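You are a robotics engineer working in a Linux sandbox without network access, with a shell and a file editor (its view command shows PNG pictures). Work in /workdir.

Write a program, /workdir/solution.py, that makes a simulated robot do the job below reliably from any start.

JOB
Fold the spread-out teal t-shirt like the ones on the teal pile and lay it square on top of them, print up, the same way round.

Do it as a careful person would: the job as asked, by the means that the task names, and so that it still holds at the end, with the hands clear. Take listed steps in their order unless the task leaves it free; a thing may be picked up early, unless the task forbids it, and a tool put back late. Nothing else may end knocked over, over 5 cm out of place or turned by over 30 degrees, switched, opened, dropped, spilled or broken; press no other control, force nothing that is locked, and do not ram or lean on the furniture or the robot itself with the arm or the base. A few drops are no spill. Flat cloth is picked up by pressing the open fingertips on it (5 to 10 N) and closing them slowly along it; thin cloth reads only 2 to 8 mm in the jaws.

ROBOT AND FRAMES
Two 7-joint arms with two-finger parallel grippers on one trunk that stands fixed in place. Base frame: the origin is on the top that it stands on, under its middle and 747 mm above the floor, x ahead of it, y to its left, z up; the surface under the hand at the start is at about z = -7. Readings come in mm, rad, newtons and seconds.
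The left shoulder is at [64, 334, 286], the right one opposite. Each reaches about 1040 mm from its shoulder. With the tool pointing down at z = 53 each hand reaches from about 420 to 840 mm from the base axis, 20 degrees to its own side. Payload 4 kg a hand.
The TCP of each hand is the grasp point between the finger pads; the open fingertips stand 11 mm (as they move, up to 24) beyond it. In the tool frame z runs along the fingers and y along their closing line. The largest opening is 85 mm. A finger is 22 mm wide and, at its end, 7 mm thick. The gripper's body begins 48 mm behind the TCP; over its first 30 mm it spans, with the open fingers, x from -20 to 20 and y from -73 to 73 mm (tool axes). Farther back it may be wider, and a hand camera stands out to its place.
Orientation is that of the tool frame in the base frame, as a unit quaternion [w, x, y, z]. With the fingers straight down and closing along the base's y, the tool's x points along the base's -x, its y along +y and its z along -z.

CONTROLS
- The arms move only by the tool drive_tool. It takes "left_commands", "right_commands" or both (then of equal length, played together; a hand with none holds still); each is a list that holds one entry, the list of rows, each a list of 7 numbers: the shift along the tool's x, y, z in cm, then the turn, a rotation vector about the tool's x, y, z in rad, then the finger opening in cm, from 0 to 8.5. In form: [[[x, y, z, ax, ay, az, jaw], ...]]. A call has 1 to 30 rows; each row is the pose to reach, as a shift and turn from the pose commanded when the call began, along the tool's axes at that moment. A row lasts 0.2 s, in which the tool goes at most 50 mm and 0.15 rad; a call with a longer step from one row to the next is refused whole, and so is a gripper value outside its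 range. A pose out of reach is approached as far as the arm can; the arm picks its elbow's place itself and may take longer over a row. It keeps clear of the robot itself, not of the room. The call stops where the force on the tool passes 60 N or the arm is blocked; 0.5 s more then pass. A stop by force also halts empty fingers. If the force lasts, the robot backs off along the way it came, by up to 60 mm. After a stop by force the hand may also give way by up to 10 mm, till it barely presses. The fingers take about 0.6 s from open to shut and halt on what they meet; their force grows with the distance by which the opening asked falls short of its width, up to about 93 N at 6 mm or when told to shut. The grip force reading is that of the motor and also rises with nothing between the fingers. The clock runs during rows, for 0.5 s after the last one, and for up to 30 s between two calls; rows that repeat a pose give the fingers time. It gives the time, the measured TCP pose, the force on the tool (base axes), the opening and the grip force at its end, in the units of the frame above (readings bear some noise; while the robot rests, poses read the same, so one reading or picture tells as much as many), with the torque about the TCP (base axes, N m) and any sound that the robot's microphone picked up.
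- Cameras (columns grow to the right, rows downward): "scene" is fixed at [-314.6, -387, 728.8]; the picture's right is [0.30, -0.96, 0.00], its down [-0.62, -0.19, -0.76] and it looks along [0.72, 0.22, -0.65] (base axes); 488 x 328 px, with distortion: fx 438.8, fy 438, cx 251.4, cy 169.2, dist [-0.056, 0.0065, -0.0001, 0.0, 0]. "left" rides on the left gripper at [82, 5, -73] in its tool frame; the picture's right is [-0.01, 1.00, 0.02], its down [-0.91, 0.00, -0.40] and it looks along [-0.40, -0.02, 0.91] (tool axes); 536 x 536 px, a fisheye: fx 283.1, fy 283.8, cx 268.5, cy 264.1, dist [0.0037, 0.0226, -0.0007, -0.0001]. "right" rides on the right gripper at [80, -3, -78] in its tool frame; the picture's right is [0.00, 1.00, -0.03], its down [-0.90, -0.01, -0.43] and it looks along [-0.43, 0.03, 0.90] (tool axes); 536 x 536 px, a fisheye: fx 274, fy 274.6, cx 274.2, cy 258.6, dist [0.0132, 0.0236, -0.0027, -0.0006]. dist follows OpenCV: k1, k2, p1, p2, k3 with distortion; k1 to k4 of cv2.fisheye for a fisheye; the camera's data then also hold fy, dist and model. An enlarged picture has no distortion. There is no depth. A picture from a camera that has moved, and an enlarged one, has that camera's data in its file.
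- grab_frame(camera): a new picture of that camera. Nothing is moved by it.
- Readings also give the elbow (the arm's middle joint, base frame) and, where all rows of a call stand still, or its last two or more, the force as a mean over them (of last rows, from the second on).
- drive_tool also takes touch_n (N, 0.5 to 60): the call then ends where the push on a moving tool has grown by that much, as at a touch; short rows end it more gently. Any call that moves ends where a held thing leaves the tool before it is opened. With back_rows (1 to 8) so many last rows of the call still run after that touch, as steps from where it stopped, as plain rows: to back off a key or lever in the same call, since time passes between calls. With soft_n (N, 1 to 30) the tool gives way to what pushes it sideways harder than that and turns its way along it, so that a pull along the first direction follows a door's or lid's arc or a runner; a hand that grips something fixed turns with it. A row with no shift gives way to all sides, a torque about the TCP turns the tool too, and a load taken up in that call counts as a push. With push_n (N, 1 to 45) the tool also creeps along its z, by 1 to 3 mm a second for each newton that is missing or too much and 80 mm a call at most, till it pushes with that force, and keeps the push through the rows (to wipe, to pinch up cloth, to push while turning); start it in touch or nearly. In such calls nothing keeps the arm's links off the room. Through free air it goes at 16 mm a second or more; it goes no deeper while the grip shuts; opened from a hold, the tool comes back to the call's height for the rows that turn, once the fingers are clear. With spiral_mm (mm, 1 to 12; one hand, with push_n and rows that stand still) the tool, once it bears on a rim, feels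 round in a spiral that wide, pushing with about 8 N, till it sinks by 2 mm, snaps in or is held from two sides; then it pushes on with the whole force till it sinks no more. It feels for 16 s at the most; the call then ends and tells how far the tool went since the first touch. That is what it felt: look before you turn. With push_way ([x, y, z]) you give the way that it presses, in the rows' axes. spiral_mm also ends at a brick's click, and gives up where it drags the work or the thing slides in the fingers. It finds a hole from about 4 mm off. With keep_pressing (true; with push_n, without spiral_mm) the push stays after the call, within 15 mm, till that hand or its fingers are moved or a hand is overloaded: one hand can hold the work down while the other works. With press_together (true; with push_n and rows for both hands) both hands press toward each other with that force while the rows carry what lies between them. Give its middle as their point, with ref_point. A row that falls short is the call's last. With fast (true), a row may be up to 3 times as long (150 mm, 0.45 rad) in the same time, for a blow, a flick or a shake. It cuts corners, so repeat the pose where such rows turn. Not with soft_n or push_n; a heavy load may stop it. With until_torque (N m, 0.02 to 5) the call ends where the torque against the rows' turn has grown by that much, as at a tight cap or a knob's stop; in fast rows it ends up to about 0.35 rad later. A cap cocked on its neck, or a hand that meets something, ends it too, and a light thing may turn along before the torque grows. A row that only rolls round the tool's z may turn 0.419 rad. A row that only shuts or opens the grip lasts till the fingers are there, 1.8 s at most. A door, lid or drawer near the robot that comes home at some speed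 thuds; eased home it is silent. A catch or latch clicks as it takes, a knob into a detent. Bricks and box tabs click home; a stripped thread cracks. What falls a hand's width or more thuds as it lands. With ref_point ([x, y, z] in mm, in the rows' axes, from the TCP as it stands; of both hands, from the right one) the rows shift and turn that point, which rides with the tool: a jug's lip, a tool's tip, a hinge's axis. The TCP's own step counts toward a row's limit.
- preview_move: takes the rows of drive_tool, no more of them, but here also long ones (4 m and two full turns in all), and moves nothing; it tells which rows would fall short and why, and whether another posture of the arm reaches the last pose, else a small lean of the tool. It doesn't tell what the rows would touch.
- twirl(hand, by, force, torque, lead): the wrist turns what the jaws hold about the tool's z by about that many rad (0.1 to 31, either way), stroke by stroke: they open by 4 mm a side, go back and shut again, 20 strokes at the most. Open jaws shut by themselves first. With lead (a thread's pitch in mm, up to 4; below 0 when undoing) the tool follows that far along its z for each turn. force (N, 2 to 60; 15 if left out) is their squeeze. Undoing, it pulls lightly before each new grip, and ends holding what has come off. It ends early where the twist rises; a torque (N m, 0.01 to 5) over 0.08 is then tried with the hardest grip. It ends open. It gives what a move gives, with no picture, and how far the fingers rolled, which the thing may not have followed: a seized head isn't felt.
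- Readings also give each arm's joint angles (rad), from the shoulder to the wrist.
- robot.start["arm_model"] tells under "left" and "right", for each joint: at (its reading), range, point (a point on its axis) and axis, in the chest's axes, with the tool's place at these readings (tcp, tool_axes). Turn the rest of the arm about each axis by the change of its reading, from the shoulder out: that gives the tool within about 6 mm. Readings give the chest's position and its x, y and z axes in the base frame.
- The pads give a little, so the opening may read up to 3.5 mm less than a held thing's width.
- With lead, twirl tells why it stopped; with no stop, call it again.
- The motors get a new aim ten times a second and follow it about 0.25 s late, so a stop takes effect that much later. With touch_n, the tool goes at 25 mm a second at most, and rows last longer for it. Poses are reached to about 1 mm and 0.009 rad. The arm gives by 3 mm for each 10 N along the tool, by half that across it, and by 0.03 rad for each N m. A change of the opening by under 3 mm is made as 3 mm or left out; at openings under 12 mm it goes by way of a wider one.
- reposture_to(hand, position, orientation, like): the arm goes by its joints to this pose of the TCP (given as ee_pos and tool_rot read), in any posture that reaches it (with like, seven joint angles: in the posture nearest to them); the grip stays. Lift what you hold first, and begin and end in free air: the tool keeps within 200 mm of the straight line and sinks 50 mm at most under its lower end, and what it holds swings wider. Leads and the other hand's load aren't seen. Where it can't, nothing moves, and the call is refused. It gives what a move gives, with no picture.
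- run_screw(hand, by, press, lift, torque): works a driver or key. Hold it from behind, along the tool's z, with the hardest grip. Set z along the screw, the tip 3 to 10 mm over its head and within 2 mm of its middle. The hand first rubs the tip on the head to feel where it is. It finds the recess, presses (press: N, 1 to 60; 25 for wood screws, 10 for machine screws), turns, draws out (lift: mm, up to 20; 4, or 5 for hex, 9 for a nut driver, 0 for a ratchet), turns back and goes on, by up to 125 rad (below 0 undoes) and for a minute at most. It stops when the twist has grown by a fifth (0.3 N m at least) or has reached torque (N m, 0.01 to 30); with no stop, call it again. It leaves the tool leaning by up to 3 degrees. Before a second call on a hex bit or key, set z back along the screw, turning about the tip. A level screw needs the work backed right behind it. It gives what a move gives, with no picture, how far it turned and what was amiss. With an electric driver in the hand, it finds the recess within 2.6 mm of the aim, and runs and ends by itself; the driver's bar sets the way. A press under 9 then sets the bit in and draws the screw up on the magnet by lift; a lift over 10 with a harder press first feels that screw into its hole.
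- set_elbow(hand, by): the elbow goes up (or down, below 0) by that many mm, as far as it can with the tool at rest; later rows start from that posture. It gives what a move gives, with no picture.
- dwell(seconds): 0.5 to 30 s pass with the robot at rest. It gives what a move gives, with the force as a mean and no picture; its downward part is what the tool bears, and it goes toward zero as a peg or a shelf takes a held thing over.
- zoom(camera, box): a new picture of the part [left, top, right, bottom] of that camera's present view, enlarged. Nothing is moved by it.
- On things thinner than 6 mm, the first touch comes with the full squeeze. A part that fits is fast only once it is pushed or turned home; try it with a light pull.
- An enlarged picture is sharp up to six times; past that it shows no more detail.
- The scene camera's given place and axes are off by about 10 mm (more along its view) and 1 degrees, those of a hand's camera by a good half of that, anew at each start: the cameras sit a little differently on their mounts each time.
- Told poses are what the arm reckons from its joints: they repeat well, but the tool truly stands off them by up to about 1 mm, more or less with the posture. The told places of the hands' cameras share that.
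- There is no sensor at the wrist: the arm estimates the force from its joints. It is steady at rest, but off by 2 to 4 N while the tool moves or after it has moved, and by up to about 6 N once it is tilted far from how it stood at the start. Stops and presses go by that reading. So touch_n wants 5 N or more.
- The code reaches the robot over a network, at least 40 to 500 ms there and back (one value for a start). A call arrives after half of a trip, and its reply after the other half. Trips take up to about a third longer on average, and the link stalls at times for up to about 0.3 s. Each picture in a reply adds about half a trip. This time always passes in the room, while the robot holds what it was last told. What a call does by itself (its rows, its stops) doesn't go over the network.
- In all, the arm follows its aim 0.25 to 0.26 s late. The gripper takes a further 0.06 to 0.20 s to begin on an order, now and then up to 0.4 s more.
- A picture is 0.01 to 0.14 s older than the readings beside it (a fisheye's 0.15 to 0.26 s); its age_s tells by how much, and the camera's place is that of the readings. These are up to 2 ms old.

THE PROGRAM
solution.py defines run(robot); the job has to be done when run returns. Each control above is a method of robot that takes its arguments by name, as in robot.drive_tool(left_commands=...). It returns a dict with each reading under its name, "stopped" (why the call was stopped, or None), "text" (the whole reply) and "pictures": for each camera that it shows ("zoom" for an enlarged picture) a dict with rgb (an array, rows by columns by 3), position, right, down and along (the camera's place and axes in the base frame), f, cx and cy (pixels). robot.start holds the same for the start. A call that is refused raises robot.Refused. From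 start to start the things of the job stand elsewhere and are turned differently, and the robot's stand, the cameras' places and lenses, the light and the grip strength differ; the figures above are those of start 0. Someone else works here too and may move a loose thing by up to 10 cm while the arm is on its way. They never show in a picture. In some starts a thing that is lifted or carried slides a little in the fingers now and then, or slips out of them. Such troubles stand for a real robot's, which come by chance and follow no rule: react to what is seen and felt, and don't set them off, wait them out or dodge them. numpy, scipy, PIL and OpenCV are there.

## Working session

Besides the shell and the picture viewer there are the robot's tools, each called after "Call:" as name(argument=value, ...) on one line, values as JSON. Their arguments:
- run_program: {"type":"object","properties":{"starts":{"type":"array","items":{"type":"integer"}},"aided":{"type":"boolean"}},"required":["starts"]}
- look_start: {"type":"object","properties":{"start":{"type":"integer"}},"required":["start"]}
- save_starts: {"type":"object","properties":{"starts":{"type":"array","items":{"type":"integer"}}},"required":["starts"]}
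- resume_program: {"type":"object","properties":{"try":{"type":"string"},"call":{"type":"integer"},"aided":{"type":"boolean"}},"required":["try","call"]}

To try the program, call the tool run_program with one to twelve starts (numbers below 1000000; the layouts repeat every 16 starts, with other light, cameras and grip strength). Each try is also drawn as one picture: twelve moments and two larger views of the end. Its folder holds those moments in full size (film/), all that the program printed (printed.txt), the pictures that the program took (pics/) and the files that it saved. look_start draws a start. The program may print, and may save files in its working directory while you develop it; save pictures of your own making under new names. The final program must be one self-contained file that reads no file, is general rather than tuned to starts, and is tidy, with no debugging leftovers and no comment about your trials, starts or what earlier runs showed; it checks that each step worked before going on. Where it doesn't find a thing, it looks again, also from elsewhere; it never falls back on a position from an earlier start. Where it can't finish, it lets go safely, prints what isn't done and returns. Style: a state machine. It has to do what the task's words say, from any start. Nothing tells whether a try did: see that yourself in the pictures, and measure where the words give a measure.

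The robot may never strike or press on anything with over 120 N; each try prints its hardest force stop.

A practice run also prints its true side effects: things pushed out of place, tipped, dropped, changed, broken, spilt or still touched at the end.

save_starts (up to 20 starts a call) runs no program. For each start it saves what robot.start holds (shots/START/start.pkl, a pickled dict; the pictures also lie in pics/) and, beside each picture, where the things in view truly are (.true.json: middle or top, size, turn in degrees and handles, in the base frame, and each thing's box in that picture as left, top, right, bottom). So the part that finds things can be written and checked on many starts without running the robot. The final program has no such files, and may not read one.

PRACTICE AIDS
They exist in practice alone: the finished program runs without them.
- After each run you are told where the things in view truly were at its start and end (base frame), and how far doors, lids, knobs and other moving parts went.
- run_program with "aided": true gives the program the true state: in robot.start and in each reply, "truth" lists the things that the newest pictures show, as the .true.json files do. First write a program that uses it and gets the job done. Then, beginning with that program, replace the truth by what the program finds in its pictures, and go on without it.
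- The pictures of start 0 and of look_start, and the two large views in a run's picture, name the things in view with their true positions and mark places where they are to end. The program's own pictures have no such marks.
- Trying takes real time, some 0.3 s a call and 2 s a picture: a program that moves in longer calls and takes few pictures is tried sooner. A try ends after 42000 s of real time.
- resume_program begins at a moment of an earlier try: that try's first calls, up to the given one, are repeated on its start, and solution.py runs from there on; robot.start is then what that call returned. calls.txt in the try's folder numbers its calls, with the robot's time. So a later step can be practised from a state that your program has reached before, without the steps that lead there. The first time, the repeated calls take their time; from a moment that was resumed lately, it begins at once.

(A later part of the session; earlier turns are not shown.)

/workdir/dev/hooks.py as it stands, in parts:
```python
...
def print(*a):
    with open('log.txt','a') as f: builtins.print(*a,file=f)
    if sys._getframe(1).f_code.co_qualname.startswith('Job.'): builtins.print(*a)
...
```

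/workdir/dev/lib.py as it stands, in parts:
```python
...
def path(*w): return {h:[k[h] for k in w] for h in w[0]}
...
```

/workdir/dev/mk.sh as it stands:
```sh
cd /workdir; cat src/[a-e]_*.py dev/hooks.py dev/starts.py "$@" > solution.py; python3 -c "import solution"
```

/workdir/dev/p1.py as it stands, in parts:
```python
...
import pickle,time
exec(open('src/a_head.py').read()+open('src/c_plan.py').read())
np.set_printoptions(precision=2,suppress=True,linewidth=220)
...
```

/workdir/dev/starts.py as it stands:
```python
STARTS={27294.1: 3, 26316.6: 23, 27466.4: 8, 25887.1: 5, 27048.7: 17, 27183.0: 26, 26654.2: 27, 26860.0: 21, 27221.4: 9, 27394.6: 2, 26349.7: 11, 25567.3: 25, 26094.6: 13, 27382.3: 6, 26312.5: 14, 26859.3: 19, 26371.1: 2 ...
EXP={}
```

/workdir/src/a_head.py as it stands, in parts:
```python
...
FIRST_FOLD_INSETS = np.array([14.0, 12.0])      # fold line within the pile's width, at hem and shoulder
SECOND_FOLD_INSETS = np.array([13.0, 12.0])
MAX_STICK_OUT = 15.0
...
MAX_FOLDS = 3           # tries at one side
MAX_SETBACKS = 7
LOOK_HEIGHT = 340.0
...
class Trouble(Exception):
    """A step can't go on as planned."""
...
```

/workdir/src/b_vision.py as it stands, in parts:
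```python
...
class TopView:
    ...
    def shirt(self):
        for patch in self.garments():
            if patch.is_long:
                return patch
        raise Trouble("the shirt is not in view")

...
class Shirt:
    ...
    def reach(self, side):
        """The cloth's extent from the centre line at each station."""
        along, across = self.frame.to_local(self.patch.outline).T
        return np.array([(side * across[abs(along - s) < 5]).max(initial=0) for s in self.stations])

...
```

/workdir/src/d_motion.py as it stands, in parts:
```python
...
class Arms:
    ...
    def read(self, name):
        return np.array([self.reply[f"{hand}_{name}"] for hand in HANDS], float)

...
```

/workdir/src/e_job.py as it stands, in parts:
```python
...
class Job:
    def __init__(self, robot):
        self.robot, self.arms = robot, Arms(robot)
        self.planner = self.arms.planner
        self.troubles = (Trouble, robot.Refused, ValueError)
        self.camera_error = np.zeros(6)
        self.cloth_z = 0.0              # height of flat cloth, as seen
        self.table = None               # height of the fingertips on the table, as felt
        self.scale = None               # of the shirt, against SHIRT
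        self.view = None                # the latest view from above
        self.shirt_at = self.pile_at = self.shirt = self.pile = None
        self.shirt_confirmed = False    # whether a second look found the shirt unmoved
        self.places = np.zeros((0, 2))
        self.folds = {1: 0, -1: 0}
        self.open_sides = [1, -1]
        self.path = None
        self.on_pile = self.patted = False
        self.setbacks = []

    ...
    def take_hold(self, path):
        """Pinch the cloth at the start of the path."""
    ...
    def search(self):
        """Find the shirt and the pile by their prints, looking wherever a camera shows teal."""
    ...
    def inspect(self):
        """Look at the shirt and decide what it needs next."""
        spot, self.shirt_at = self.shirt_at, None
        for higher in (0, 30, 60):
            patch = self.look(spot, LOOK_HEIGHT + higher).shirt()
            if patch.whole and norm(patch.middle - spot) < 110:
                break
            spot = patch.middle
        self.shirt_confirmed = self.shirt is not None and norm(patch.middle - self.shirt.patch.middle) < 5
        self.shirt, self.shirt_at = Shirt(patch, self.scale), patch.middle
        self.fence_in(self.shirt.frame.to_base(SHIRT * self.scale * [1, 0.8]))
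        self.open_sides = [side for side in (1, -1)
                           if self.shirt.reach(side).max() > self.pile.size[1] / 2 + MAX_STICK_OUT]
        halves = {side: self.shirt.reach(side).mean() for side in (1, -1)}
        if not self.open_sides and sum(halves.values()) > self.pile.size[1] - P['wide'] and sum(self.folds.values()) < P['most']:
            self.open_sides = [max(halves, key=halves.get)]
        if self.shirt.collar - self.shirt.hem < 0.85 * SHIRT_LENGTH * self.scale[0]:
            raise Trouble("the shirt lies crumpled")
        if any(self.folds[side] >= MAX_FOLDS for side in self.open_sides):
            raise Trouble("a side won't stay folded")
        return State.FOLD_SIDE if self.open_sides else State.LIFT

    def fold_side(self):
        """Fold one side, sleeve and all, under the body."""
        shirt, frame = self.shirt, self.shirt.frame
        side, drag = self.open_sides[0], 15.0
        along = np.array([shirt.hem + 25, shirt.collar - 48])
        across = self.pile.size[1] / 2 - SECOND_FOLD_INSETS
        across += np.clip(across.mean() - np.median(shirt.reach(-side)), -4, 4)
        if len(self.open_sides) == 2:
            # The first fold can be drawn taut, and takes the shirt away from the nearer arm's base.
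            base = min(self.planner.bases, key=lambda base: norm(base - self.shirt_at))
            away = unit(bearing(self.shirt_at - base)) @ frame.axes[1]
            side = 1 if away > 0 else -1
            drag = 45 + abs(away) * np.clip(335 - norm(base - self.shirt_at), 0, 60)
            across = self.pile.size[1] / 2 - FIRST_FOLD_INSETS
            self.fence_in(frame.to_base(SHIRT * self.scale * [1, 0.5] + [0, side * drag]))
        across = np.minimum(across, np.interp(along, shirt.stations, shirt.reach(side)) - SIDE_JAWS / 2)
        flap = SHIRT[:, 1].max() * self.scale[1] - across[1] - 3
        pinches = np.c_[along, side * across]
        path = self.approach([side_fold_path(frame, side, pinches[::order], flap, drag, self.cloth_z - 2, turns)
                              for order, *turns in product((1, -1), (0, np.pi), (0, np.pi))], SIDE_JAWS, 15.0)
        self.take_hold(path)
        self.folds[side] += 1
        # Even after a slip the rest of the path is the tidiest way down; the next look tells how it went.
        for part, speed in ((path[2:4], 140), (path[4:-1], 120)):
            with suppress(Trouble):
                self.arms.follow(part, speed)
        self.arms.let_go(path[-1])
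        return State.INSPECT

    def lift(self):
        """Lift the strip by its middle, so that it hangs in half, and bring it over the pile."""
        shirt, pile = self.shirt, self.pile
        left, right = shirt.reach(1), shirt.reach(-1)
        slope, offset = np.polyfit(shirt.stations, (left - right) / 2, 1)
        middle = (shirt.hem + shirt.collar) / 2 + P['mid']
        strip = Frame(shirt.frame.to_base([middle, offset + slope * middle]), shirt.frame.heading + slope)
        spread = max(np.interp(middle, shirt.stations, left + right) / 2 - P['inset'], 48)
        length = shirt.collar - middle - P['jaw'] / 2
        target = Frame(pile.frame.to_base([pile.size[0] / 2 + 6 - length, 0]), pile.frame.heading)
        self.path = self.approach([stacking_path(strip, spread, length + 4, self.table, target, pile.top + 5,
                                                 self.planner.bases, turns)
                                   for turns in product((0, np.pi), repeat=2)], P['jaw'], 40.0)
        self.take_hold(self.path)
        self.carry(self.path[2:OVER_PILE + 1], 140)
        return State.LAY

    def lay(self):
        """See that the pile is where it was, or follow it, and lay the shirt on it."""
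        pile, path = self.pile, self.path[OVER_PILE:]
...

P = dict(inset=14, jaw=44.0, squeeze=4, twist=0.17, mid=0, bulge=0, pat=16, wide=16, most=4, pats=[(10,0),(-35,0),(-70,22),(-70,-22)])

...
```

View /workdir/pics/m.png

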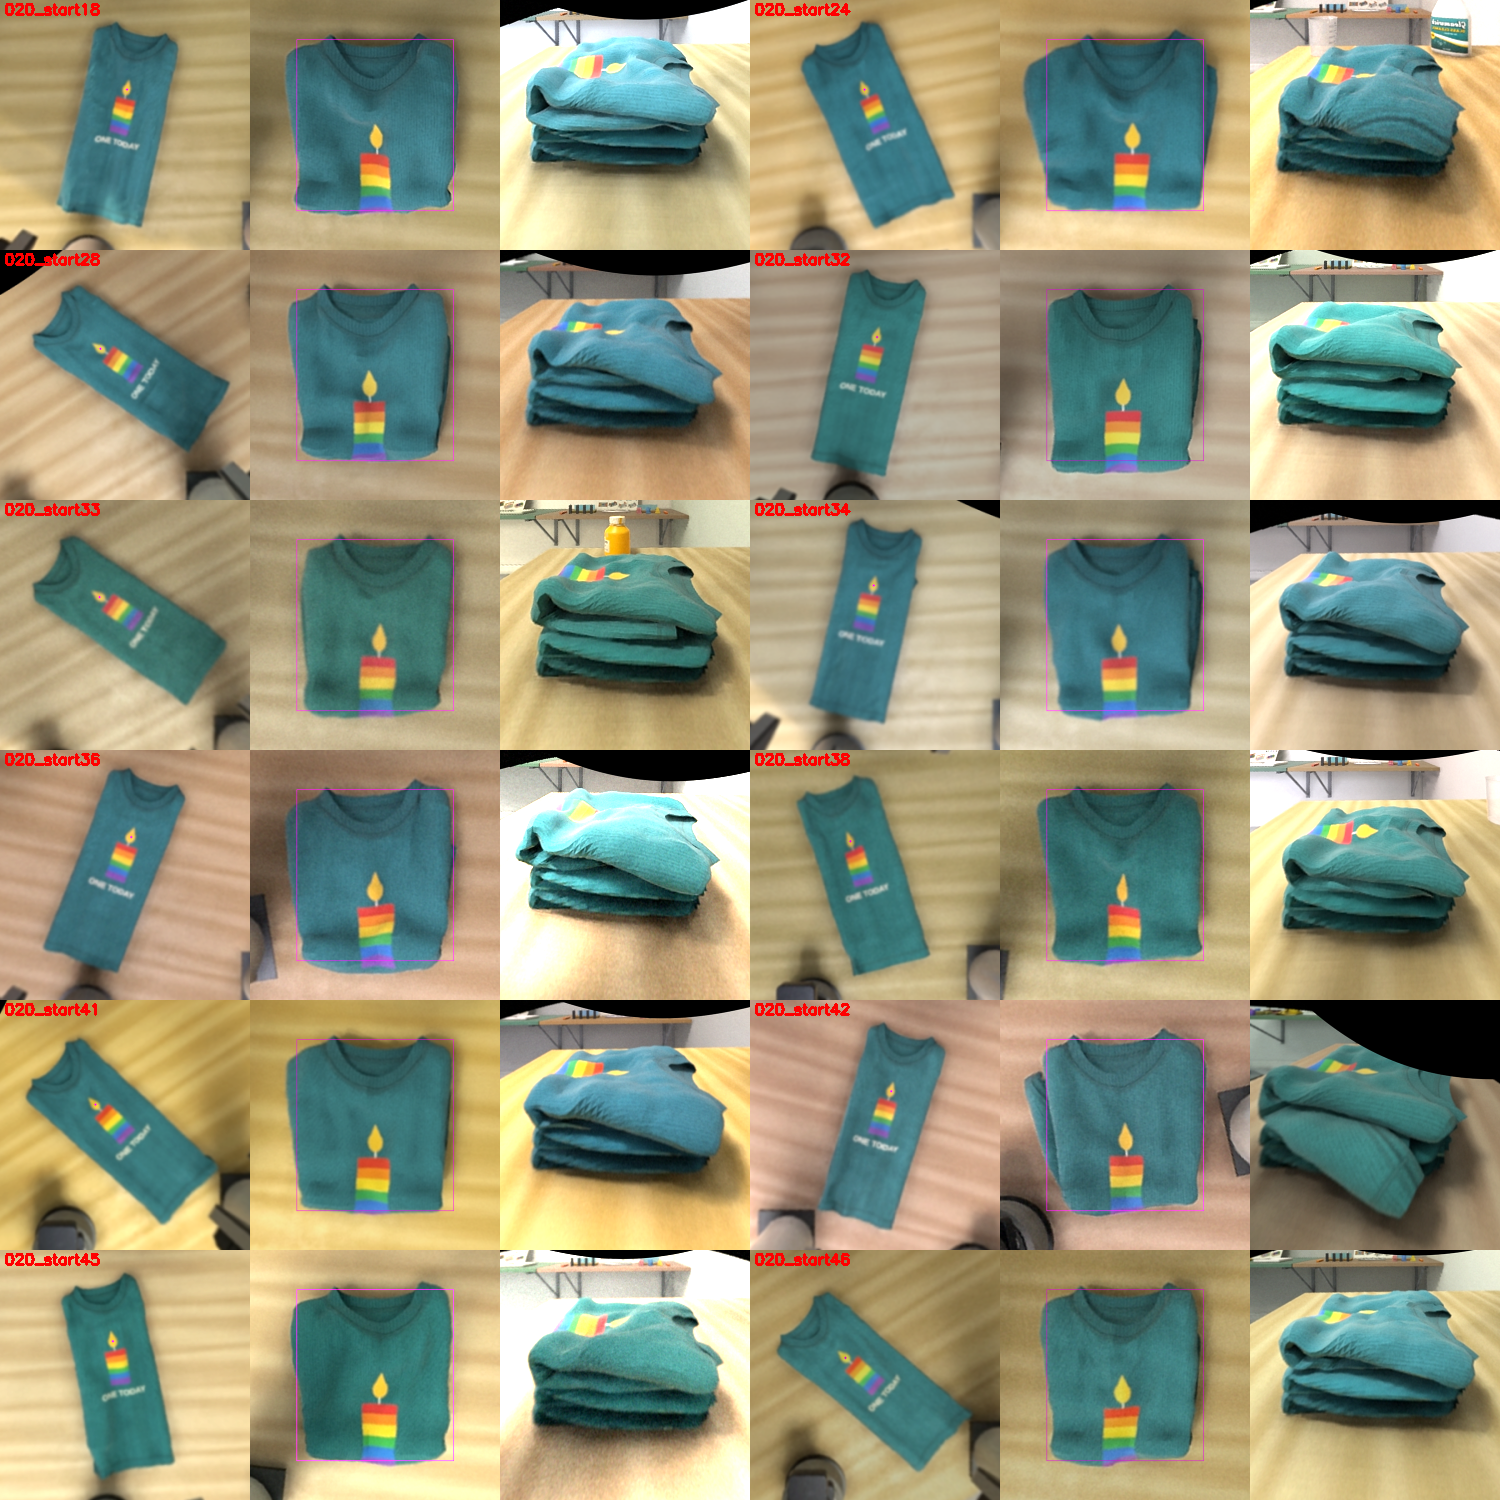

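```bash
cd /workdir && ls runs/020_start42/film runs/020_start42/pics | tr '\n' ' '; sed -n '/== lift/,/== verify/p' runs/020_start42/log.txt | cut -c1-260; python3 dev/st.py runs/018_start32; sed -n '/== lift/,/== verify/p' runs/018_start32/log.txt | grep -v '!!' | cut -c1-260
```

```text
runs/020_start42/film: 00_0s.png 01_13s.png 02_26s.png 03_48s.png 04_71s.png 05_83s.png 06_107s.png 07_120s.png 08_141s.png 09_173s.png 10_196s.png 11_231s.png  runs/020_start42/pics: 000_left.json 000_left.png 000_right.json 000_right.png 000_scene.json 000_scene.png 001_scene.json 001_scene.png 002_left.json 002_left.png 003_right.json 003_right.png 007_right.json 007_right.png 011_right.json 011_right.png 015_right.json 015_right.png 019_right.json 019_right.png 023_right.json 023_right.png 027_right.json 027_right.png 034_right.json 034_right.png 038_right.json 038_right.png 047_right.json 047_right.png 057_right.json 057_right.png 065_right.json 065_right.png 075_right.json 075_right.png 086_right.json 086_right.png 090_right.json 090_right.png 096_right.json 096_right.png 100_right.json 100_right.png 109_right.json 109_right.png 112_right.json 112_right.png 113_right.json 113_right.png 118_left.json 118_left.png == lift after call 56
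PLAN 1.4 6 [[286.05, 211.46, -4.01, 1.28, 0.43, 0.0], [254.32, 105.37, -4.01, 1.28, 0.09, 0.0]] [[0.5, -0.42], [0.14, 0.41]]
#57 follow<travel t141.2 r594 [288,218,106] Fz-1.3 w44.4 g0.0 q[0.1,0.3,0.0,2.4,-0.6,0.6,-0.9] | [253,102,108] Fz1.2 w43.5 g0.0 q[1.2,0.6,0.0,1.8,-0.0,0.7,0.2]
PREVIEW right hand would fall short: row 13, 14, 15, 16, 17 (row 13: joint 4 at its end (1 is at the shoulder); short by 57.0 mm and 0.873 rad; another posture of the arm reaches the last pose)
PLAN 1.5 7 [[286.05, 211.46, -4.01, 1.28, 0.45, 0.0], [254.32, 105.37, -4.01, 1.28, 0.1, 0.0]] [[0.52, -0.34], [0.14, 0.41]]
#59 follow<travel t146.2 r598 [288,219,106] Fz0.7 w44.4 g0.1 q[0.1,0.3,0.0,2.4,-0.6,0.6,-0.8] | [253,102,108] Fz-0.2 w43.5 g0.1 q[1.1,0.6,0.0,1.8,-0.0,0.7,0.2]
PREVIEW right hand would fall short: row 13, 14, 15, 16, 17 (row 13: joint 4 at its end (1 is at the shoulder); short by 56.0 mm and 0.855 rad; another posture of the arm reaches the last pose)
PLAN 1.7 6 [[286.05, 211.46, -4.01, 1.28, 0.46, 0.0], [254.32, 105.37, -4.01, 1.28, 0.19, 0.0]] [[0.48, -0.51], [0.16, 0.39]]
#61 follow<travel t151.1 r602 [288,219,106] Fz-0.5 w44.4 g0.1 q[0.1,0.3,0.0,2.4,-0.6,0.6,-0.8] | [253,103,108] Fz-0.2 w43.5 g0.0 q[1.2,0.6,0.0,1.8,-0.0,0.7,0.2]
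PREVIEW every row is in reach
#63 follow<take_hold t153.0 r608 [290,228,26] Fz1.9 w44.4 g0.0 q[-0.4,0.7,-0.3,2.4,-0.8,0.3,-0.4] | [256,111,31] Fz1.7 w43.5 g0.1 q[1.2,0.9,0.1,1.5,-0.0,1.0,0.1]
#64 press<take_hold t155.2 r652 [290,224,21] Fz9.3 w44.8 g0.5 q[-0.4,0.7,-0.4,2.4,-0.8,0.3,-0.4] | [256,109,22] Fz6.1 w44.0 g0.9 q[1.2,0.9,0.1,1.5,-0.0,0.9,0.1]
   TRUTH [[110.0, 229.0, -3.0], [104.0, 194.0, -3.0], [377.0, 185.0, -4.0], [346.0, 108.0, 0.0]] [428.0, 118.0, -3.0] 17.0 [278.0, 157.0, 3.0] 0.5
   TPILE [100.0, -168.0, 25.0] -102.0
#66 follow<shut t161.9 r822 [288,223,22] Fz15.9 w8.0 g3.4 q[-0.4,0.7,-0.4,2.4,-0.8,0.3,-0.4] | [256,110,24] Fz7.8 w8.4 g6.3 q[1.2,0.9,0.1,1.5,-0.0,0.9,0.1]
#67 follow<carry t168.0 r948 [214,-131,232] Fz-1.5 w4.3 g28.4 q[0.5,0.4,-0.5,1.9,-0.6,0.7,-1.9] | [172,-238,233] Fz-1.2 w7.6 g4.7 q[1.4,-0.2,-0.4,2.5,0.5,1.2,-0.7]
== lay after call 67
   TRUTH [[186.0, -117.0, 55.0], [180.0, -207.0, 58.0], [203.0, -156.0, 114.0], [196.0, -223.0, 125.0]] [228.0, -190.0, 73.0] 237.0 [198.0, -191.0, 151.0] 0.13
   TPILE [100.0, -168.0, 25.0] -102.0
#69 follow<carry t173.1 r1061 [64,-94,71] Fz-0.6 w4.3 g27.5 q[0.6,0.8,-0.6,2.1,-0.8,0.3,-1.8] | [19,-205,74] Fz1.9 w7.6 g3.8 q[1.8,0.5,-0.5,2.5,0.5,0.7,-1.4]
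#70 follow<let_go t175.3 r1095 [76,-100,134] Fz-1.4 w23.7 g0.0 q[1.0,0.5,-0.2,2.0,-0.6,0.7,-2.2] | [32,-211,133] Fz-1.2 w23.7 g0.1 q[1.9,0.3,-0.6,2.5,0.4,0.9,-1.4]
== verify after call 70
start32 14 38.0 7 0.25 2 L [62 64 69] R [75 74 69] pitch -0.25 0.14 w 3.0/6.5 F 4.7/6.8
      [-91 -75] [89 98] flame [-15 2] 2 dz 46 
== lift after call 57
PLAN 1.4 3 [[271.77, 15.93, -5.77, -1.8, -0.25, 0.0], [247.25, -91.18, -5.77, -1.8, 0.14, 0.0]] [[-0.27, 0.24], [0.13, -0.07]]
#58 follow<travel t136.3 r640 [274,22,106] Fz-0.6 w38.0 g0.0 q[0.8,0.4,-0.0,2.2,-0.4,0.5,1.4] | [245,-96,106] Fz-1.3 w38.4 g0.2 q[0.5,0.3,-0.3,2.4,0.0,0.3,-2.7]
PREVIEW every row is in reach
#60 follow<take_hold t138.1 r645 [274,25,28] Fz-0.8 w38.0 g0.1 q[0.6,0.6,-0.2,2.3,-0.6,0.2,1.6] | [245,-96,29] Fz-1.3 w38.4 g0.1 q[0.7,0.5,-0.1,2.5,0.1,0.0,-2.7]
#61 press<take_hold t140.4 r675 [273,23,20] Fz4.7 w38.4 g0.4 q[0.6,0.7,-0.2,2.3,-0.6,0.1,1.6] | [245,-96,19] Fz6.8 w39.1 g0.8 q[0.7,0.6,-0.1,2.5,0.1,-0.0,-2.7]
#63 follow<shut t147.0 r780 [274,22,21] Fz5.0 w3.4 g6.6 q[0.6,0.7,-0.2,2.3,-0.6,0.1,1.6] | [246,-94,20] Fz11.4 w7.2 g11.5 q[0.7,0.6,-0.1,2.5,0.1,-0.0,-2.7]
#64 follow<carry t153.1 r872 [310,-451,241] Fz-0.2 w3.0 g4.9 q[1.2,1.1,-0.0,0.4,-0.1,1.2,0.2] | [326,-565,242] Fz-1.3 w6.5 g10.7 q[-0.9,0.3,0.1,1.7,-0.3,1.3,-0.4]
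== lay after call 64
#66 follow<carry t158.0 r949 [152,-473,76] Fz0.7 w3.0 g4.8 q[1.4,1.4,-0.1,0.2,-0.2,1.3,0.0] | [163,-592,77] Fz-1.0 w6.5 g11.2 q[-1.2,0.4,0.2,2.3,-0.3,0.6,0.1]
#67 follow<let_go t160.4 r984 [165,-470,136] Fz-0.1 w23.9 g0.0 q[1.3,1.3,-0.1,0.2,-0.2,1.4,0.0] | [178,-588,136] Fz-1.8 w23.6 g0.0 q[-1.1,0.3,0.2,2.2,-0.2,0.8,-0.0]
== verify after call 67
```

View /workdir/runs/020_start42/film.png

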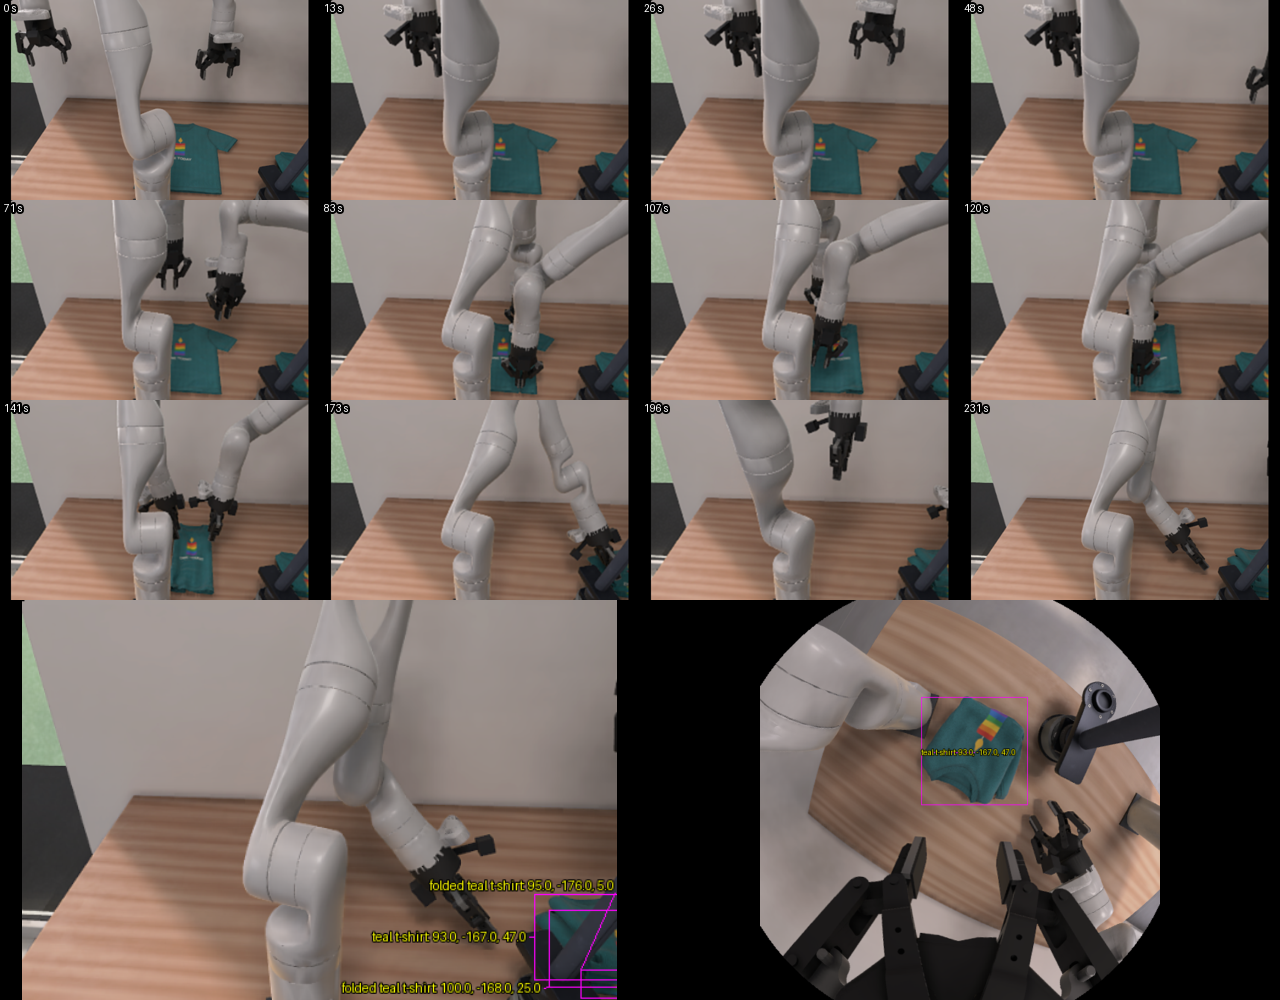

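```bash
cd /workdir && cat > dev/pw.py <<'E'
import sys,re,numpy as np
for d in sys.argv[1:]:
    t=open(d+'/log.txt').read()
    if '== lift' not in t: continue
    a,b=t.split('== lift',1)
    g=lambda txt,pat,key:[np.array(re.findall(r' '+key+r'([-\d.]+)',l),float) for l in txt.split('\n') if re.match(r'#\d+ '+pat,l)]
    single=np.median(g(a,'follow<fold_side','w'))
    pl=re.findall(r'^PLAN (.*)',b.split('== lay')[0],re.M); p=eval(pl[-1][pl[-1].index('[['):].replace(']] [[',']],[['))
    P=eval(re.search(r'PARAM \S+ (.*)',t)[1])
    f=lambda x:'/'.join(f'{v:.1f}' for v in x)
    w=g(b,'follow<(shut|carry|pinch|stack)','w')
    print(d[5:].replace('start',''),'j',P['jaw'],f'one {single:.1f}','lean %.2f %.2f'%(abs(p[0][0][4]),abs(p[0][1][4])),'F',f(g(b,'press','Fz')[-1]),'w',*map(f,w),'ratio',f(w[-1]/single),'<<' if (w[-1]/single).min()<1.45 else '')
E
python3 dev/pw.py runs/018_start* runs/019_start* runs/020_start*
```

```text
018_28 j 38.0 one 3.5 lean 0.29 0.10 F 5.8/3.9 w 3.6/3.6 3.6/3.3 3.6/3.3 ratio 1.0/1.0 <<
018_32 j 38.0 one 3.0 lean 0.25 0.14 F 4.7/6.8 w 3.4/7.2 3.0/6.5 3.0/6.5 ratio 1.0/2.2 <<
018_33 j 38.0 one 2.4 lean 0.27 0.10 F 5.6/5.7 w 4.3/4.9 4.3/4.9 4.3/4.9 ratio 1.8/2.0 
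018_34 j 38.0 one 3.1 lean 0.30 0.13 F 6.0/6.7 w 4.0/5.9 4.0/5.6 3.7/5.3 ratio 1.2/1.7 <<
018_36 j 38.0 one 2.9 lean 0.36 0.08 F 6.8/6.2 w 3.8/3.8 3.5/3.8 3.5/3.8 ratio 1.2/1.3 <<
018_38 j 38.0 one 2.3 lean 0.23 0.11 F 10.1/8.9 w 3.6/3.2 3.6/3.2 3.6/3.2 ratio 1.6/1.4 <<
018_40 j 38.0 one 2.7 lean 0.27 0.15 F 5.7/6.1 w 3.6/5.6 3.6/5.6 3.6/5.6 ratio 1.3/2.1 <<
018_41 j 38.0 one 3.2 lean 0.19 0.07 F 7.9/7.2 w 4.8/6.8 4.8/6.4 4.4/6.4 ratio 1.4/2.0 <<
018_42 j 38.0 one 3.2 lean 0.42 0.19 F 5.5/6.4 w 4.1/6.9 4.1/6.0 3.6/5.6 ratio 1.1/1.7 <<
018_43 j 38.0 one 2.9 lean 0.21 0.12 F 5.5/6.5 w 4.0/5.2 4.0/5.2 4.0/5.2 ratio 1.4/1.8 <<
018_45 j 38.0 one 2.7 lean 0.28 0.17 F 6.4/7.7 w 3.6/4.1 3.2/4.1 3.2/4.1 ratio 1.2/1.5 <<
018_46 j 38.0 one 2.4 lean 0.29 0.15 F 8.6/6.1 w 3.8/4.5 3.8/3.8 3.8/3.8 ratio 1.6/1.6 
019_18 j 50.0 one 2.9 lean 0.34 0.13 F 5.5/5.7 w 5.1/6.4 5.1/6.4 5.1/6.4 ratio 1.8/2.2 
019_24 j 50.0 one 2.6 lean 0.23 0.14 F 7.0/6.9 w 5.2/3.2 5.2/2.8 4.8/2.8 ratio 1.8/1.1 <<
019_28 j 44.0 one 2.5 lean 0.26 0.07 F 7.7/3.9 w 2.7/4.5 2.4/4.5 2.4/4.5 ratio 0.9/1.8 <<
019_32 j 50.0 one 3.2 lean 0.30 0.16 F 5.0/5.5 w 6.5/6.8 6.1/6.8 6.1/6.8 ratio 1.9/2.1 
019_33 j 50.0 one 2.4 lean 0.30 0.17 F 5.5/6.0 w 4.9/5.1 4.9/4.3 4.9/4.3 ratio 2.0/1.8 
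019_34 j 44.0 one 3.7 lean 0.32 0.13 F 5.8/7.5 w 6.8/8.1 6.8/7.8 6.8/7.8 ratio 1.8/2.1 
019_36 j 44.0 one 3.3 lean 0.28 0.07 F 6.3/5.9 w 6.1/6.1 5.8/5.1 5.8/5.1 ratio 1.7/1.5 
019_38 j 50.0 one 2.6 lean 0.30 0.12 F 8.0/7.8 w 4.3/5.2 4.3/5.2 4.3/5.2 ratio 1.7/2.0 
019_41 j 44.0 one 3.2 lean 0.22 0.02 F 6.3/6.2 w 6.0/7.6 5.6/7.2 5.2/7.2 ratio 1.6/2.2 
019_42 j 50.0 one 3.2 lean 0.47 0.16 F 4.1/5.4 w 6.9/6.4 6.9/6.0 6.4/5.2 ratio 2.0/1.6 
019_45 j 44.0 one 2.7 lean 0.26 0.21 F 7.0/7.2 w 6.5/6.8 4.4/6.5 4.4/6.5 ratio 1.6/2.4 
019_46 j 50.0 one 2.1 lean 0.27 0.23 F 7.9/6.5 w 5.2/3.8 5.2/3.5 5.2/3.5 ratio 2.5/1.7 
020_18 j 48.0 one 3.4 lean 0.25 0.07 F 5.5/8.3 w 5.6/5.6 5.6/5.1 5.6/5.1 ratio 1.7/1.5 
020_24 j 48.0 one 3.0 lean 0.19 0.09 F 9.8/6.3 w 4.0/4.8 3.6/4.8 3.6/4.8 ratio 1.2/1.6 <<
020_28 j 48.0 one 2.4 lean 0.29 0.11 F 7.5/5.4 w 6.0/5.1 6.0/5.1 6.0/5.1 ratio 2.5/2.1 
020_32 j 44.0 one 3.4 lean 0.24 0.15 F 4.8/5.7 w 6.8/7.2 6.8/6.8 6.5/6.8 ratio 1.9/2.0 
020_33 j 44.0 one 2.4 lean 0.28 0.15 F 5.8/5.1 w 6.5/4.9 5.9/4.9 5.9/4.9 ratio 2.5/2.0 
020_34 j 44.0 one 3.4 lean 0.29 0.12 F 7.4/8.4 w 6.5/7.8 5.3/7.1 5.3/7.1 ratio 1.6/2.1 
020_36 j 44.0 one 3.0 lean 0.35 0.09 F 6.4/6.2 w 4.5/4.8 3.8/4.8 3.8/4.8 ratio 1.2/1.6 <<
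020_38 j 44.0 one 2.8 lean 0.23 0.12 F 8.7/8.0 w 5.9/5.9 4.3/5.9 4.3/5.9 ratio 1.6/2.1 
020_41 j 44.0 one 3.2 lean 0.21 0.15 F 5.9/6.3 w 8.0/6.4 7.2/6.4 7.2/6.4 ratio 2.2/2.0 
020_42 j 44.0 one 3.2 lean 0.46 0.19 F 9.3/6.1 w 8.0/8.4 4.3/7.6 4.3/7.6 ratio 1.3/2.4 <<
020_45 j 44.0 one 2.7 lean 0.18 0.17 F 6.2/7.1 w 6.8/6.8 6.8/6.8 6.8/6.8 ratio 2.5/2.5 
020_46 j 44.0 one 2.2 lean 0.24 0.17 F 8.0/4.8 w 5.9/6.3 4.9/6.3 4.9/6.3 ratio 2.2/2.8 
```

```bash
cd /workdir && cat > dev/ed.py <<'E'
def sub(f,a,b):
    f='/workdir/src/'+f; t=open(f).read(); assert t.count(a)==1,(f,t.count(a),a); open(f,'w').write(t.replace(a,b))
E
python3 - <<'E'
import sys; sys.path.insert(0,'dev')
from ed import sub
sub('e_job.py','''        halves = {side: self.shirt.reach(side).mean() for side in (1, -1)}
        if not self.open_sides and sum(halves.values()) > self.pile.size[1] - P['wide'] and sum(self.folds.values()) < P['most']:
            self.open_sides = [max(halves, key=halves.get)]
''','')
sub('e_job.py','''        across += np.clip(across.mean() - np.median(shirt.reach(-side)), -4, 4)
''','')
sub('e_job.py',' wide=16, most=4,',' thin=1.55,')
sub('e_job.py','''        self.path = None
''','''        self.pleats = []                # the jaws' openings on a pinch of one layer
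        self.regrips = 0
        self.path = None
''')
sub('e_job.py','''        self.folds[side] += 1
''','''        self.folds[side] += 1
        self.pleats += list(self.arms.read("gripper_width"))
''')
sub('e_job.py','''        self.take_hold(self.path)
''','''        self.take_hold(self.path)
        layers = self.arms.read("gripper_width").min() / np.percentile(self.pleats, 30)
        if layers < P['thin'] and self.regrips < MAX_REGRIPS:
            self.regrips += 1
            raise Trouble("only the top layer was caught")
''')
sub('a_head.py','MAX_SETBACKS = 7','MAX_REGRIPS = 2         # further tries at pinching through all layers\nMAX_SETBACKS = 8')
sub('a_head.py','np.array([13.0, 12.0])','np.array([13.5, 12.0])')
E
cat > dev/x.py <<'E'
EXP={'any':[dict(jaw=52.0,twist=0.15,inset=18),dict(jaw=52.0,twist=0.15,inset=14)],
 24:dict(jaw=52.0,twist=0.15,inset=18),28:dict(jaw=38.0,twist=0.15,inset=18,thin=1.8),30:dict(jaw=50.0,twist=0.15,inset=18,thin=9)}
E
sh dev/mk.sh dev/x.py
```

```text
(no output)
```

Call:
run_program(starts=[24,28,30,36,42,38,32,47,39,44,37,35], aided=true)

```text
start 24: the program ran to its end; ended at 199 s after 85 calls; force stops 0; side effects: none; picture: runs/021_start24/film.png
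truly, at the start (base frame, mm): teal t-shirt middle [273.0, -147.0, 2.0], its own corners (two of the hem, then the upper outer ends) [[51.0, -101.0, 2.0], [164.0, -345.0, 4.0], [440.0, -300.0, 3.0], [265.0, 80.0, 3.0]], the middle of its top edge [419.0, -80.0, 1.0], 100% lying open; folded teal t-shirt middle [276.0, -506.0, 30.0], turned -75.0 degrees; folded teal t-shirt middle [275.0, -515.0, 10.0], turned -78.0 degrees; spray bottle middle [531.0, -727.0, 135.0], turned -129.0 degrees
truly, at the end (base frame, mm): teal t-shirt middle [274.0, -508.0, 54.0], its own corners (two of the hem, then the upper outer ends) [[343.0, -474.0, 44.0], [333.0, -529.0, 45.0], [327.0, -466.0, 57.0], [327.0, -524.0, 47.0]], the middle of its top edge [355.0, -476.0, 42.0], 27% lying open; folded teal t-shirt middle [276.0, -506.0, 30.0], turned -75.0 degrees; folded teal t-shirt middle [275.0, -515.0, 10.0], turned -78.0 degrees; large beaker middle [198.0, -820.0, 48.0], turned 117.0 degrees
The shirt lies folded on the pile.

start 28: the program ran to its end; ended at 233 s after 112 calls; force stops 0; side effects: none; picture: runs/021_start28/film.png
truly, at the start (base frame, mm): teal t-shirt middle [276.0, -145.0, -4.0], its own corners (two of the hem, then the upper outer ends) [[64.0, -224.0, -4.0], [289.0, -371.0, -2.0], [499.0, -187.0, -3.0], [149.0, 42.0, -3.0]], the middle of its top edge [364.0, -11.0, -4.0], 100% lying open; folded teal t-shirt middle [414.0, -492.0, 24.0], turned -55.0 degrees; folded teal t-shirt middle [417.0, -501.0, 4.0], turned -57.0 degrees; spray bottle middle [728.0, -321.0, 129.0], turned 85.0 degrees
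truly, at the end (base frame, mm): teal t-shirt middle [418.0, -499.0, 49.0], its own corners (two of the hem, then the upper outer ends) [[455.0, -474.0, 36.0], [461.0, -477.0, 37.0], [427.0, -446.0, 37.0], [464.0, -493.0, 47.0]], the middle of its top edge [495.0, -436.0, 32.0], 28% lying open; folded teal t-shirt middle [414.0, -492.0, 24.0], turned -55.0 degrees; folded teal t-shirt middle [417.0, -501.0, 4.0], turned -57.0 degrees; spray bottle middle [728.0, -321.0, 129.0], turned 85.0 degrees
LIFT: only the top layer was caught
LIFT: only the top layer was caught
The shirt lies folded on the pile.

start 30: the program ran to its end; ended at 202 s after 100 calls; force stops 0; side effects: none; picture: runs/021_start30/film.png
truly, at the start (base frame, mm): teal t-shirt middle [225.0, -115.0, -6.0], its own corners (two of the hem, then the upper outer ends) [[5.0, -169.0, -7.0], [212.0, -341.0, -4.0], [441.0, -181.0, -6.0], [120.0, 86.0, -6.0]], the middle of its top edge [327.0, 9.0, -7.0], 100% lying open; folded teal t-shirt middle [390.0, -467.0, 21.0], turned -56.0 degrees; folded teal t-shirt middle [393.0, -476.0, 1.0], turned -59.0 degrees
truly, at the end (base frame, mm): teal t-shirt middle [194.0, -97.0, 1.0], its own corners (two of the hem, then the upper outer ends) [[81.0, -207.0, -7.0], [119.0, -221.0, -7.0], [203.0, -22.0, -4.0], [259.0, -79.0, -8.0]], the middle of its top edge [272.0, 8.0, -7.0], 40% lying open; large beaker middle [264.0, 406.0, 40.0], turned -77.0 degrees
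LIFT: only the top layer was caught
LIFT: only the top layer was caught
INSPECT: the shirt lies crumpled
INSPECT: the shirt lies crumpled
INSPECT: the shirt lies crumpled
INSPECT: the shirt lies crumpled
INSPECT: the shirt lies crumpled
INSPECT: the shirt lies crumpled
Not done: the shirt is not folded and laid on the pile (the shirt lies crumpled).

start 36: the program ran to its end; ended at 273 s after 102 calls; force stops 0; side effects: none; picture: runs/021_start36/film.png
truly, at the start (base frame, mm): teal t-shirt middle [238.0, -142.0, 1.0], its own corners (two of the hem, then the upper outer ends) [[123.0, 52.0, 0.0], [18.0, -196.0, 3.0], [238.0, -369.0, 1.0], [400.0, 17.0, 1.0]], the middle of its top edge [387.0, -205.0, 0.0], 100% lying open; large beaker middle [371.0, -687.0, 47.0], turned 26.0 degrees
truly, at the end (base frame, mm): teal t-shirt middle [102.0, -516.0, 53.0], its own corners (two of the hem, then the upper outer ends) [[174.0, -499.0, 47.0], [151.0, -553.0, 49.0], [135.0, -474.0, 57.0], [137.0, -541.0, 49.0]], the middle of its top edge [194.0, -528.0, 40.0], 29% lying open; folded teal t-shirt middle [110.0, -519.0, 28.0], turned -98.0 degrees; folded teal t-shirt middle [105.0, -527.0, 8.0], turned -101.0 degrees; large beaker middle [371.0, -687.0, 47.0], turned 26.0 degrees
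The shirt lies folded on the pile.

start 42: the program ran to its end; ended at 221 s after 88 calls; force stops 0; side effects: none; picture: runs/021_start42/film.png
truly, at the start (base frame, mm): teal t-shirt middle [294.0, 199.0, -3.0], its own corners (two of the hem, then the upper outer ends) [[156.0, 378.0, -3.0], [83.0, 119.0, -1.0], [322.0, -26.0, -2.0], [435.0, 376.0, -2.0]], the middle of its top edge [449.0, 155.0, -3.0], 100% lying open; folded teal t-shirt middle [100.0, -168.0, 25.0], turned -102.0 degrees; folded teal t-shirt middle [95.0, -176.0, 5.0], turned -105.0 degrees
truly, at the end (base frame, mm): teal t-shirt middle [98.0, -170.0, 49.0], its own corners (two of the hem, then the upper outer ends) [[170.0, -150.0, 42.0], [161.0, -206.0, 43.0], [158.0, -165.0, 42.0], [133.0, -211.0, 54.0]], the middle of its top edge [182.0, -181.0, 37.0], 28% lying open; folded teal t-shirt middle [100.0, -168.0, 25.0], turned -102.0 degrees; folded teal t-shirt middle [95.0, -176.0, 5.0], turned -105.0 degrees
The shirt lies folded on the pile.

start 38: the program ran to its end; ended at 207 s after 91 calls; force stops 0; side effects: none; picture: runs/021_start38/film.png
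truly, at the start (base frame, mm): teal t-shirt middle [274.0, -159.0, 0.0], its own corners (two of the hem, then the upper outer ends) [[60.0, -85.0, 0.0], [141.0, -342.0, 2.0], [421.0, -331.0, 1.0], [295.0, 67.0, 1.0]], the middle of its top edge [428.0, -110.0, 0.0], 100% lying open; spray bottle middle [591.0, -521.0, 133.0], turned -153.0 degrees; large beaker middle [518.0, -667.0, 47.0], turned 110.0 degrees; folded teal t-shirt middle [225.0, -512.0, 28.0], turned -83.0 degrees; folded teal t-shirt middle [223.0, -522.0, 8.0], turned -86.0 degrees
truly, at the end (base frame, mm): teal t-shirt middle [221.0, -513.0, 51.0], its own corners (two of the hem, then the upper outer ends) [[288.0, -479.0, 42.0], [289.0, -556.0, 53.0], [253.0, -465.0, 58.0], [276.0, -527.0, 44.0]], the middle of its top edge [310.0, -501.0, 40.0], 27% lying open; folded teal t-shirt middle [225.0, -512.0, 28.0], turned -83.0 degrees; folded teal t-shirt middle [223.0, -522.0, 8.0], turned -86.0 degrees; spray bottle middle [591.0, -521.0, 133.0], turned -153.0 degrees
The shirt lies folded on the pile.

start 32: the program ran to its end; ended at 215 s after 88 calls; force stops 0; side effects: none; picture: runs/021_start32/film.png
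truly, at the start (base frame, mm): teal t-shirt middle [250.0, -95.0, -4.0], its own corners (two of the hem, then the upper outer ends) [[103.0, 78.0, -5.0], [42.0, -184.0, -2.0], [288.0, -318.0, -4.0], [383.0, 89.0, -4.0]], the middle of its top edge [407.0, -131.0, -5.0], 100% lying open; folded teal t-shirt middle [221.0, -523.0, 23.0], turned -83.0 degrees; folded teal t-shirt middle [219.0, -533.0, 3.0], turned -85.0 degrees
truly, at the end (base frame, mm): teal t-shirt middle [206.0, -522.0, 49.0], its own corners (two of the hem, then the upper outer ends) [[271.0, -486.0, 39.0], [271.0, -552.0, 46.0], [221.0, -476.0, 52.0], [251.0, -562.0, 45.0]], the middle of its top edge [300.0, -499.0, 35.0], 27% lying open; folded teal t-shirt middle [221.0, -524.0, 23.0], turned -83.0 degrees; folded teal t-shirt middle [219.0, -533.0, 3.0], turned -85.0 degrees
The shirt lies folded on the pile.

start 47: the program ran to its end; ended at 183 s after 86 calls; force stops 0; side effects: none; picture: runs/021_start47/film.png
truly, at the start (base frame, mm): teal t-shirt middle [246.0, -94.0, -1.0], its own corners (two of the hem, then the upper outer ends) [[90.0, 70.0, -2.0], [44.0, -195.0, 1.0], [297.0, -315.0, -1.0], [368.0, 97.0, -1.0]], the middle of its top edge [405.0, -122.0, -2.0], 100% lying open; folded teal t-shirt middle [248.0, -488.0, 26.0], turned -78.0 degrees; folded teal t-shirt middle [247.0, -498.0, 6.0], turned -81.0 degrees
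truly, at the end (base frame, mm): teal t-shirt middle [242.0, -491.0, 51.0], its own corners (two of the hem, then the upper outer ends) [[307.0, -438.0, 48.0], [320.0, -523.0, 45.0], [277.0, -456.0, 58.0], [284.0, -508.0, 42.0]], the middle of its top edge [330.0, -475.0, 38.0], 29% lying open; folded teal t-shirt middle [248.0, -488.0, 26.0], turned -78.0 degrees; folded teal t-shirt middle [247.0, -498.0, 6.0], turned -81.0 degrees
The shirt lies folded on the pile.

start 39: the program ran to its end; ended at 220 s after 90 calls; force stops 0; side effects: none; picture: runs/021_start39/film.png
truly, at the start (base frame, mm): teal t-shirt middle [282.0, -148.0, -3.0], its own corners (two of the hem, then the upper outer ends) [[122.0, 12.0, -3.0], [82.0, -255.0, -1.0], [338.0, -368.0, -2.0], [399.0, 46.0, -2.0]], the middle of its top edge [441.0, -172.0, -3.0], 100% lying open; folded teal t-shirt middle [203.0, -534.0, 25.0], turned -84.0 degrees; folded teal t-shirt middle [201.0, -543.0, 5.0], turned -87.0 degrees
truly, at the end (base frame, mm): teal t-shirt middle [195.0, -530.0, 50.0], its own corners (two of the hem, then the upper outer ends) [[256.0, -491.0, 39.0], [260.0, -603.0, 55.0], [209.0, -482.0, 49.0], [240.0, -556.0, 41.0]], the middle of its top edge [291.0, -519.0, 36.0], 28% lying open; folded teal t-shirt middle [203.0, -534.0, 25.0], turned -84.0 degrees; folded teal t-shirt middle [201.0, -543.0, 5.0], turned -87.0 degrees; large beaker middle [148.0, -831.0, 44.0], turned 11.0 degrees
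The shirt lies folded on the pile.

start 44: the program ran to its end; ended at 200 s after 91 calls; force stops 0; side effects: none; picture: runs/021_start44/film.png
truly, at the start (base frame, mm): teal t-shirt middle [276.0, -145.0, -4.0], its own corners (two of the hem, then the upper outer ends) [[64.0, -224.0, -4.0], [289.0, -371.0, -2.0], [499.0, -187.0, -3.0], [149.0, 42.0, -3.0]], the middle of its top edge [364.0, -11.0, -4.0], 100% lying open; folded teal t-shirt middle [414.0, -492.0, 24.0], turned -55.0 degrees; folded teal t-shirt middle [417.0, -501.0, 4.0], turned -57.0 degrees; spray bottle middle [728.0, -321.0, 129.0], turned 85.0 degrees
truly, at the end (base frame, mm): teal t-shirt middle [411.0, -496.0, 47.0], its own corners (two of the hem, then the upper outer ends) [[450.0, -421.0, 43.0], [473.0, -465.0, 38.0], [406.0, -442.0, 46.0], [455.0, -516.0, 49.0]], the middle of its top edge [482.0, -441.0, 36.0], 25% lying open; folded teal t-shirt middle [414.0, -492.0, 24.0], turned -55.0 degrees; folded teal t-shirt middle [417.0, -501.0, 4.0], turned -57.0 degrees; spray bottle middle [728.0, -321.0, 129.0], turned 85.0 degrees
The shirt lies folded on the pile.

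start 37: the program ran to its end; ended at 220 s after 99 calls; force stops 0; side effects: none; picture: runs/021_start37/film.png
truly, at the start (base frame, mm): teal t-shirt middle [245.0, -82.0, 2.0], its own corners (two of the hem, then the upper outer ends) [[30.0, -153.0, 1.0], [251.0, -308.0, 4.0], [466.0, -130.0, 3.0], [124.0, 110.0, 3.0]], the middle of its top edge [337.0, 50.0, 1.0], 100% lying open; folded teal t-shirt middle [417.0, -434.0, 30.0], turned -49.0 degrees; folded teal t-shirt middle [420.0, -443.0, 9.0], turned -51.0 degrees; spray bottle middle [696.0, -287.0, 134.0], turned 105.0 degrees; kitchen roll middle [758.0, -464.0, 114.0], turned 115.0 degrees
truly, at the end (base frame, mm): teal t-shirt middle [418.0, -435.0, 52.0], its own corners (two of the hem, then the upper outer ends) [[460.0, -383.0, 48.0], [469.0, -386.0, 56.0], [446.0, -379.0, 56.0], [472.0, -446.0, 57.0]], the middle of its top edge [470.0, -372.0, 48.0], 26% lying open; folded teal t-shirt middle [417.0, -434.0, 30.0], turned -49.0 degrees; folded teal t-shirt middle [420.0, -443.0, 9.0], turned -51.0 degrees; spray bottle middle [696.0, -287.0, 134.0], turned 105.0 degrees; kitchen roll middle [758.0, -464.0, 114.0], turned 115.0 degrees
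The shirt lies folded on the pile.

start 35: the program ran to its end; ended at 194 s after 92 calls; force stops 0; side effects: none; picture: runs/021_start35/film.png
truly, at the start (base frame, mm): teal t-shirt middle [274.0, -64.0, -4.0], its own corners (two of the hem, then the upper outer ends) [[68.0, 30.0, -5.0], [125.0, -233.0, -2.0], [404.0, -249.0, -4.0], [316.0, 159.0, -4.0]], the middle of its top edge [431.0, -30.0, -5.0], 100% lying open; folded teal t-shirt middle [264.0, -435.0, 23.0], turned -79.0 degrees; kitchen roll middle [569.0, -601.0, 108.0], turned -107.0 degrees; folded teal t-shirt middle [263.0, -445.0, 3.0], turned -81.0 degrees
truly, at the end (base frame, mm): teal t-shirt middle [257.0, -437.0, 48.0], its own corners (two of the hem, then the upper outer ends) [[320.0, -402.0, 50.0], [318.0, -458.0, 42.0], [277.0, -385.0, 48.0], [278.0, -448.0, 52.0]], the middle of its top edge [348.0, -423.0, 35.0], 28% lying open; folded teal t-shirt middle [264.0, -435.0, 23.0], turned -79.0 degrees; folded teal t-shirt middle [263.0, -445.0, 3.0], turned -81.0 degrees; kitchen roll middle [569.0, -601.0, 108.0], turned -107.0 degrees
The shirt lies folded on the pile.
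```

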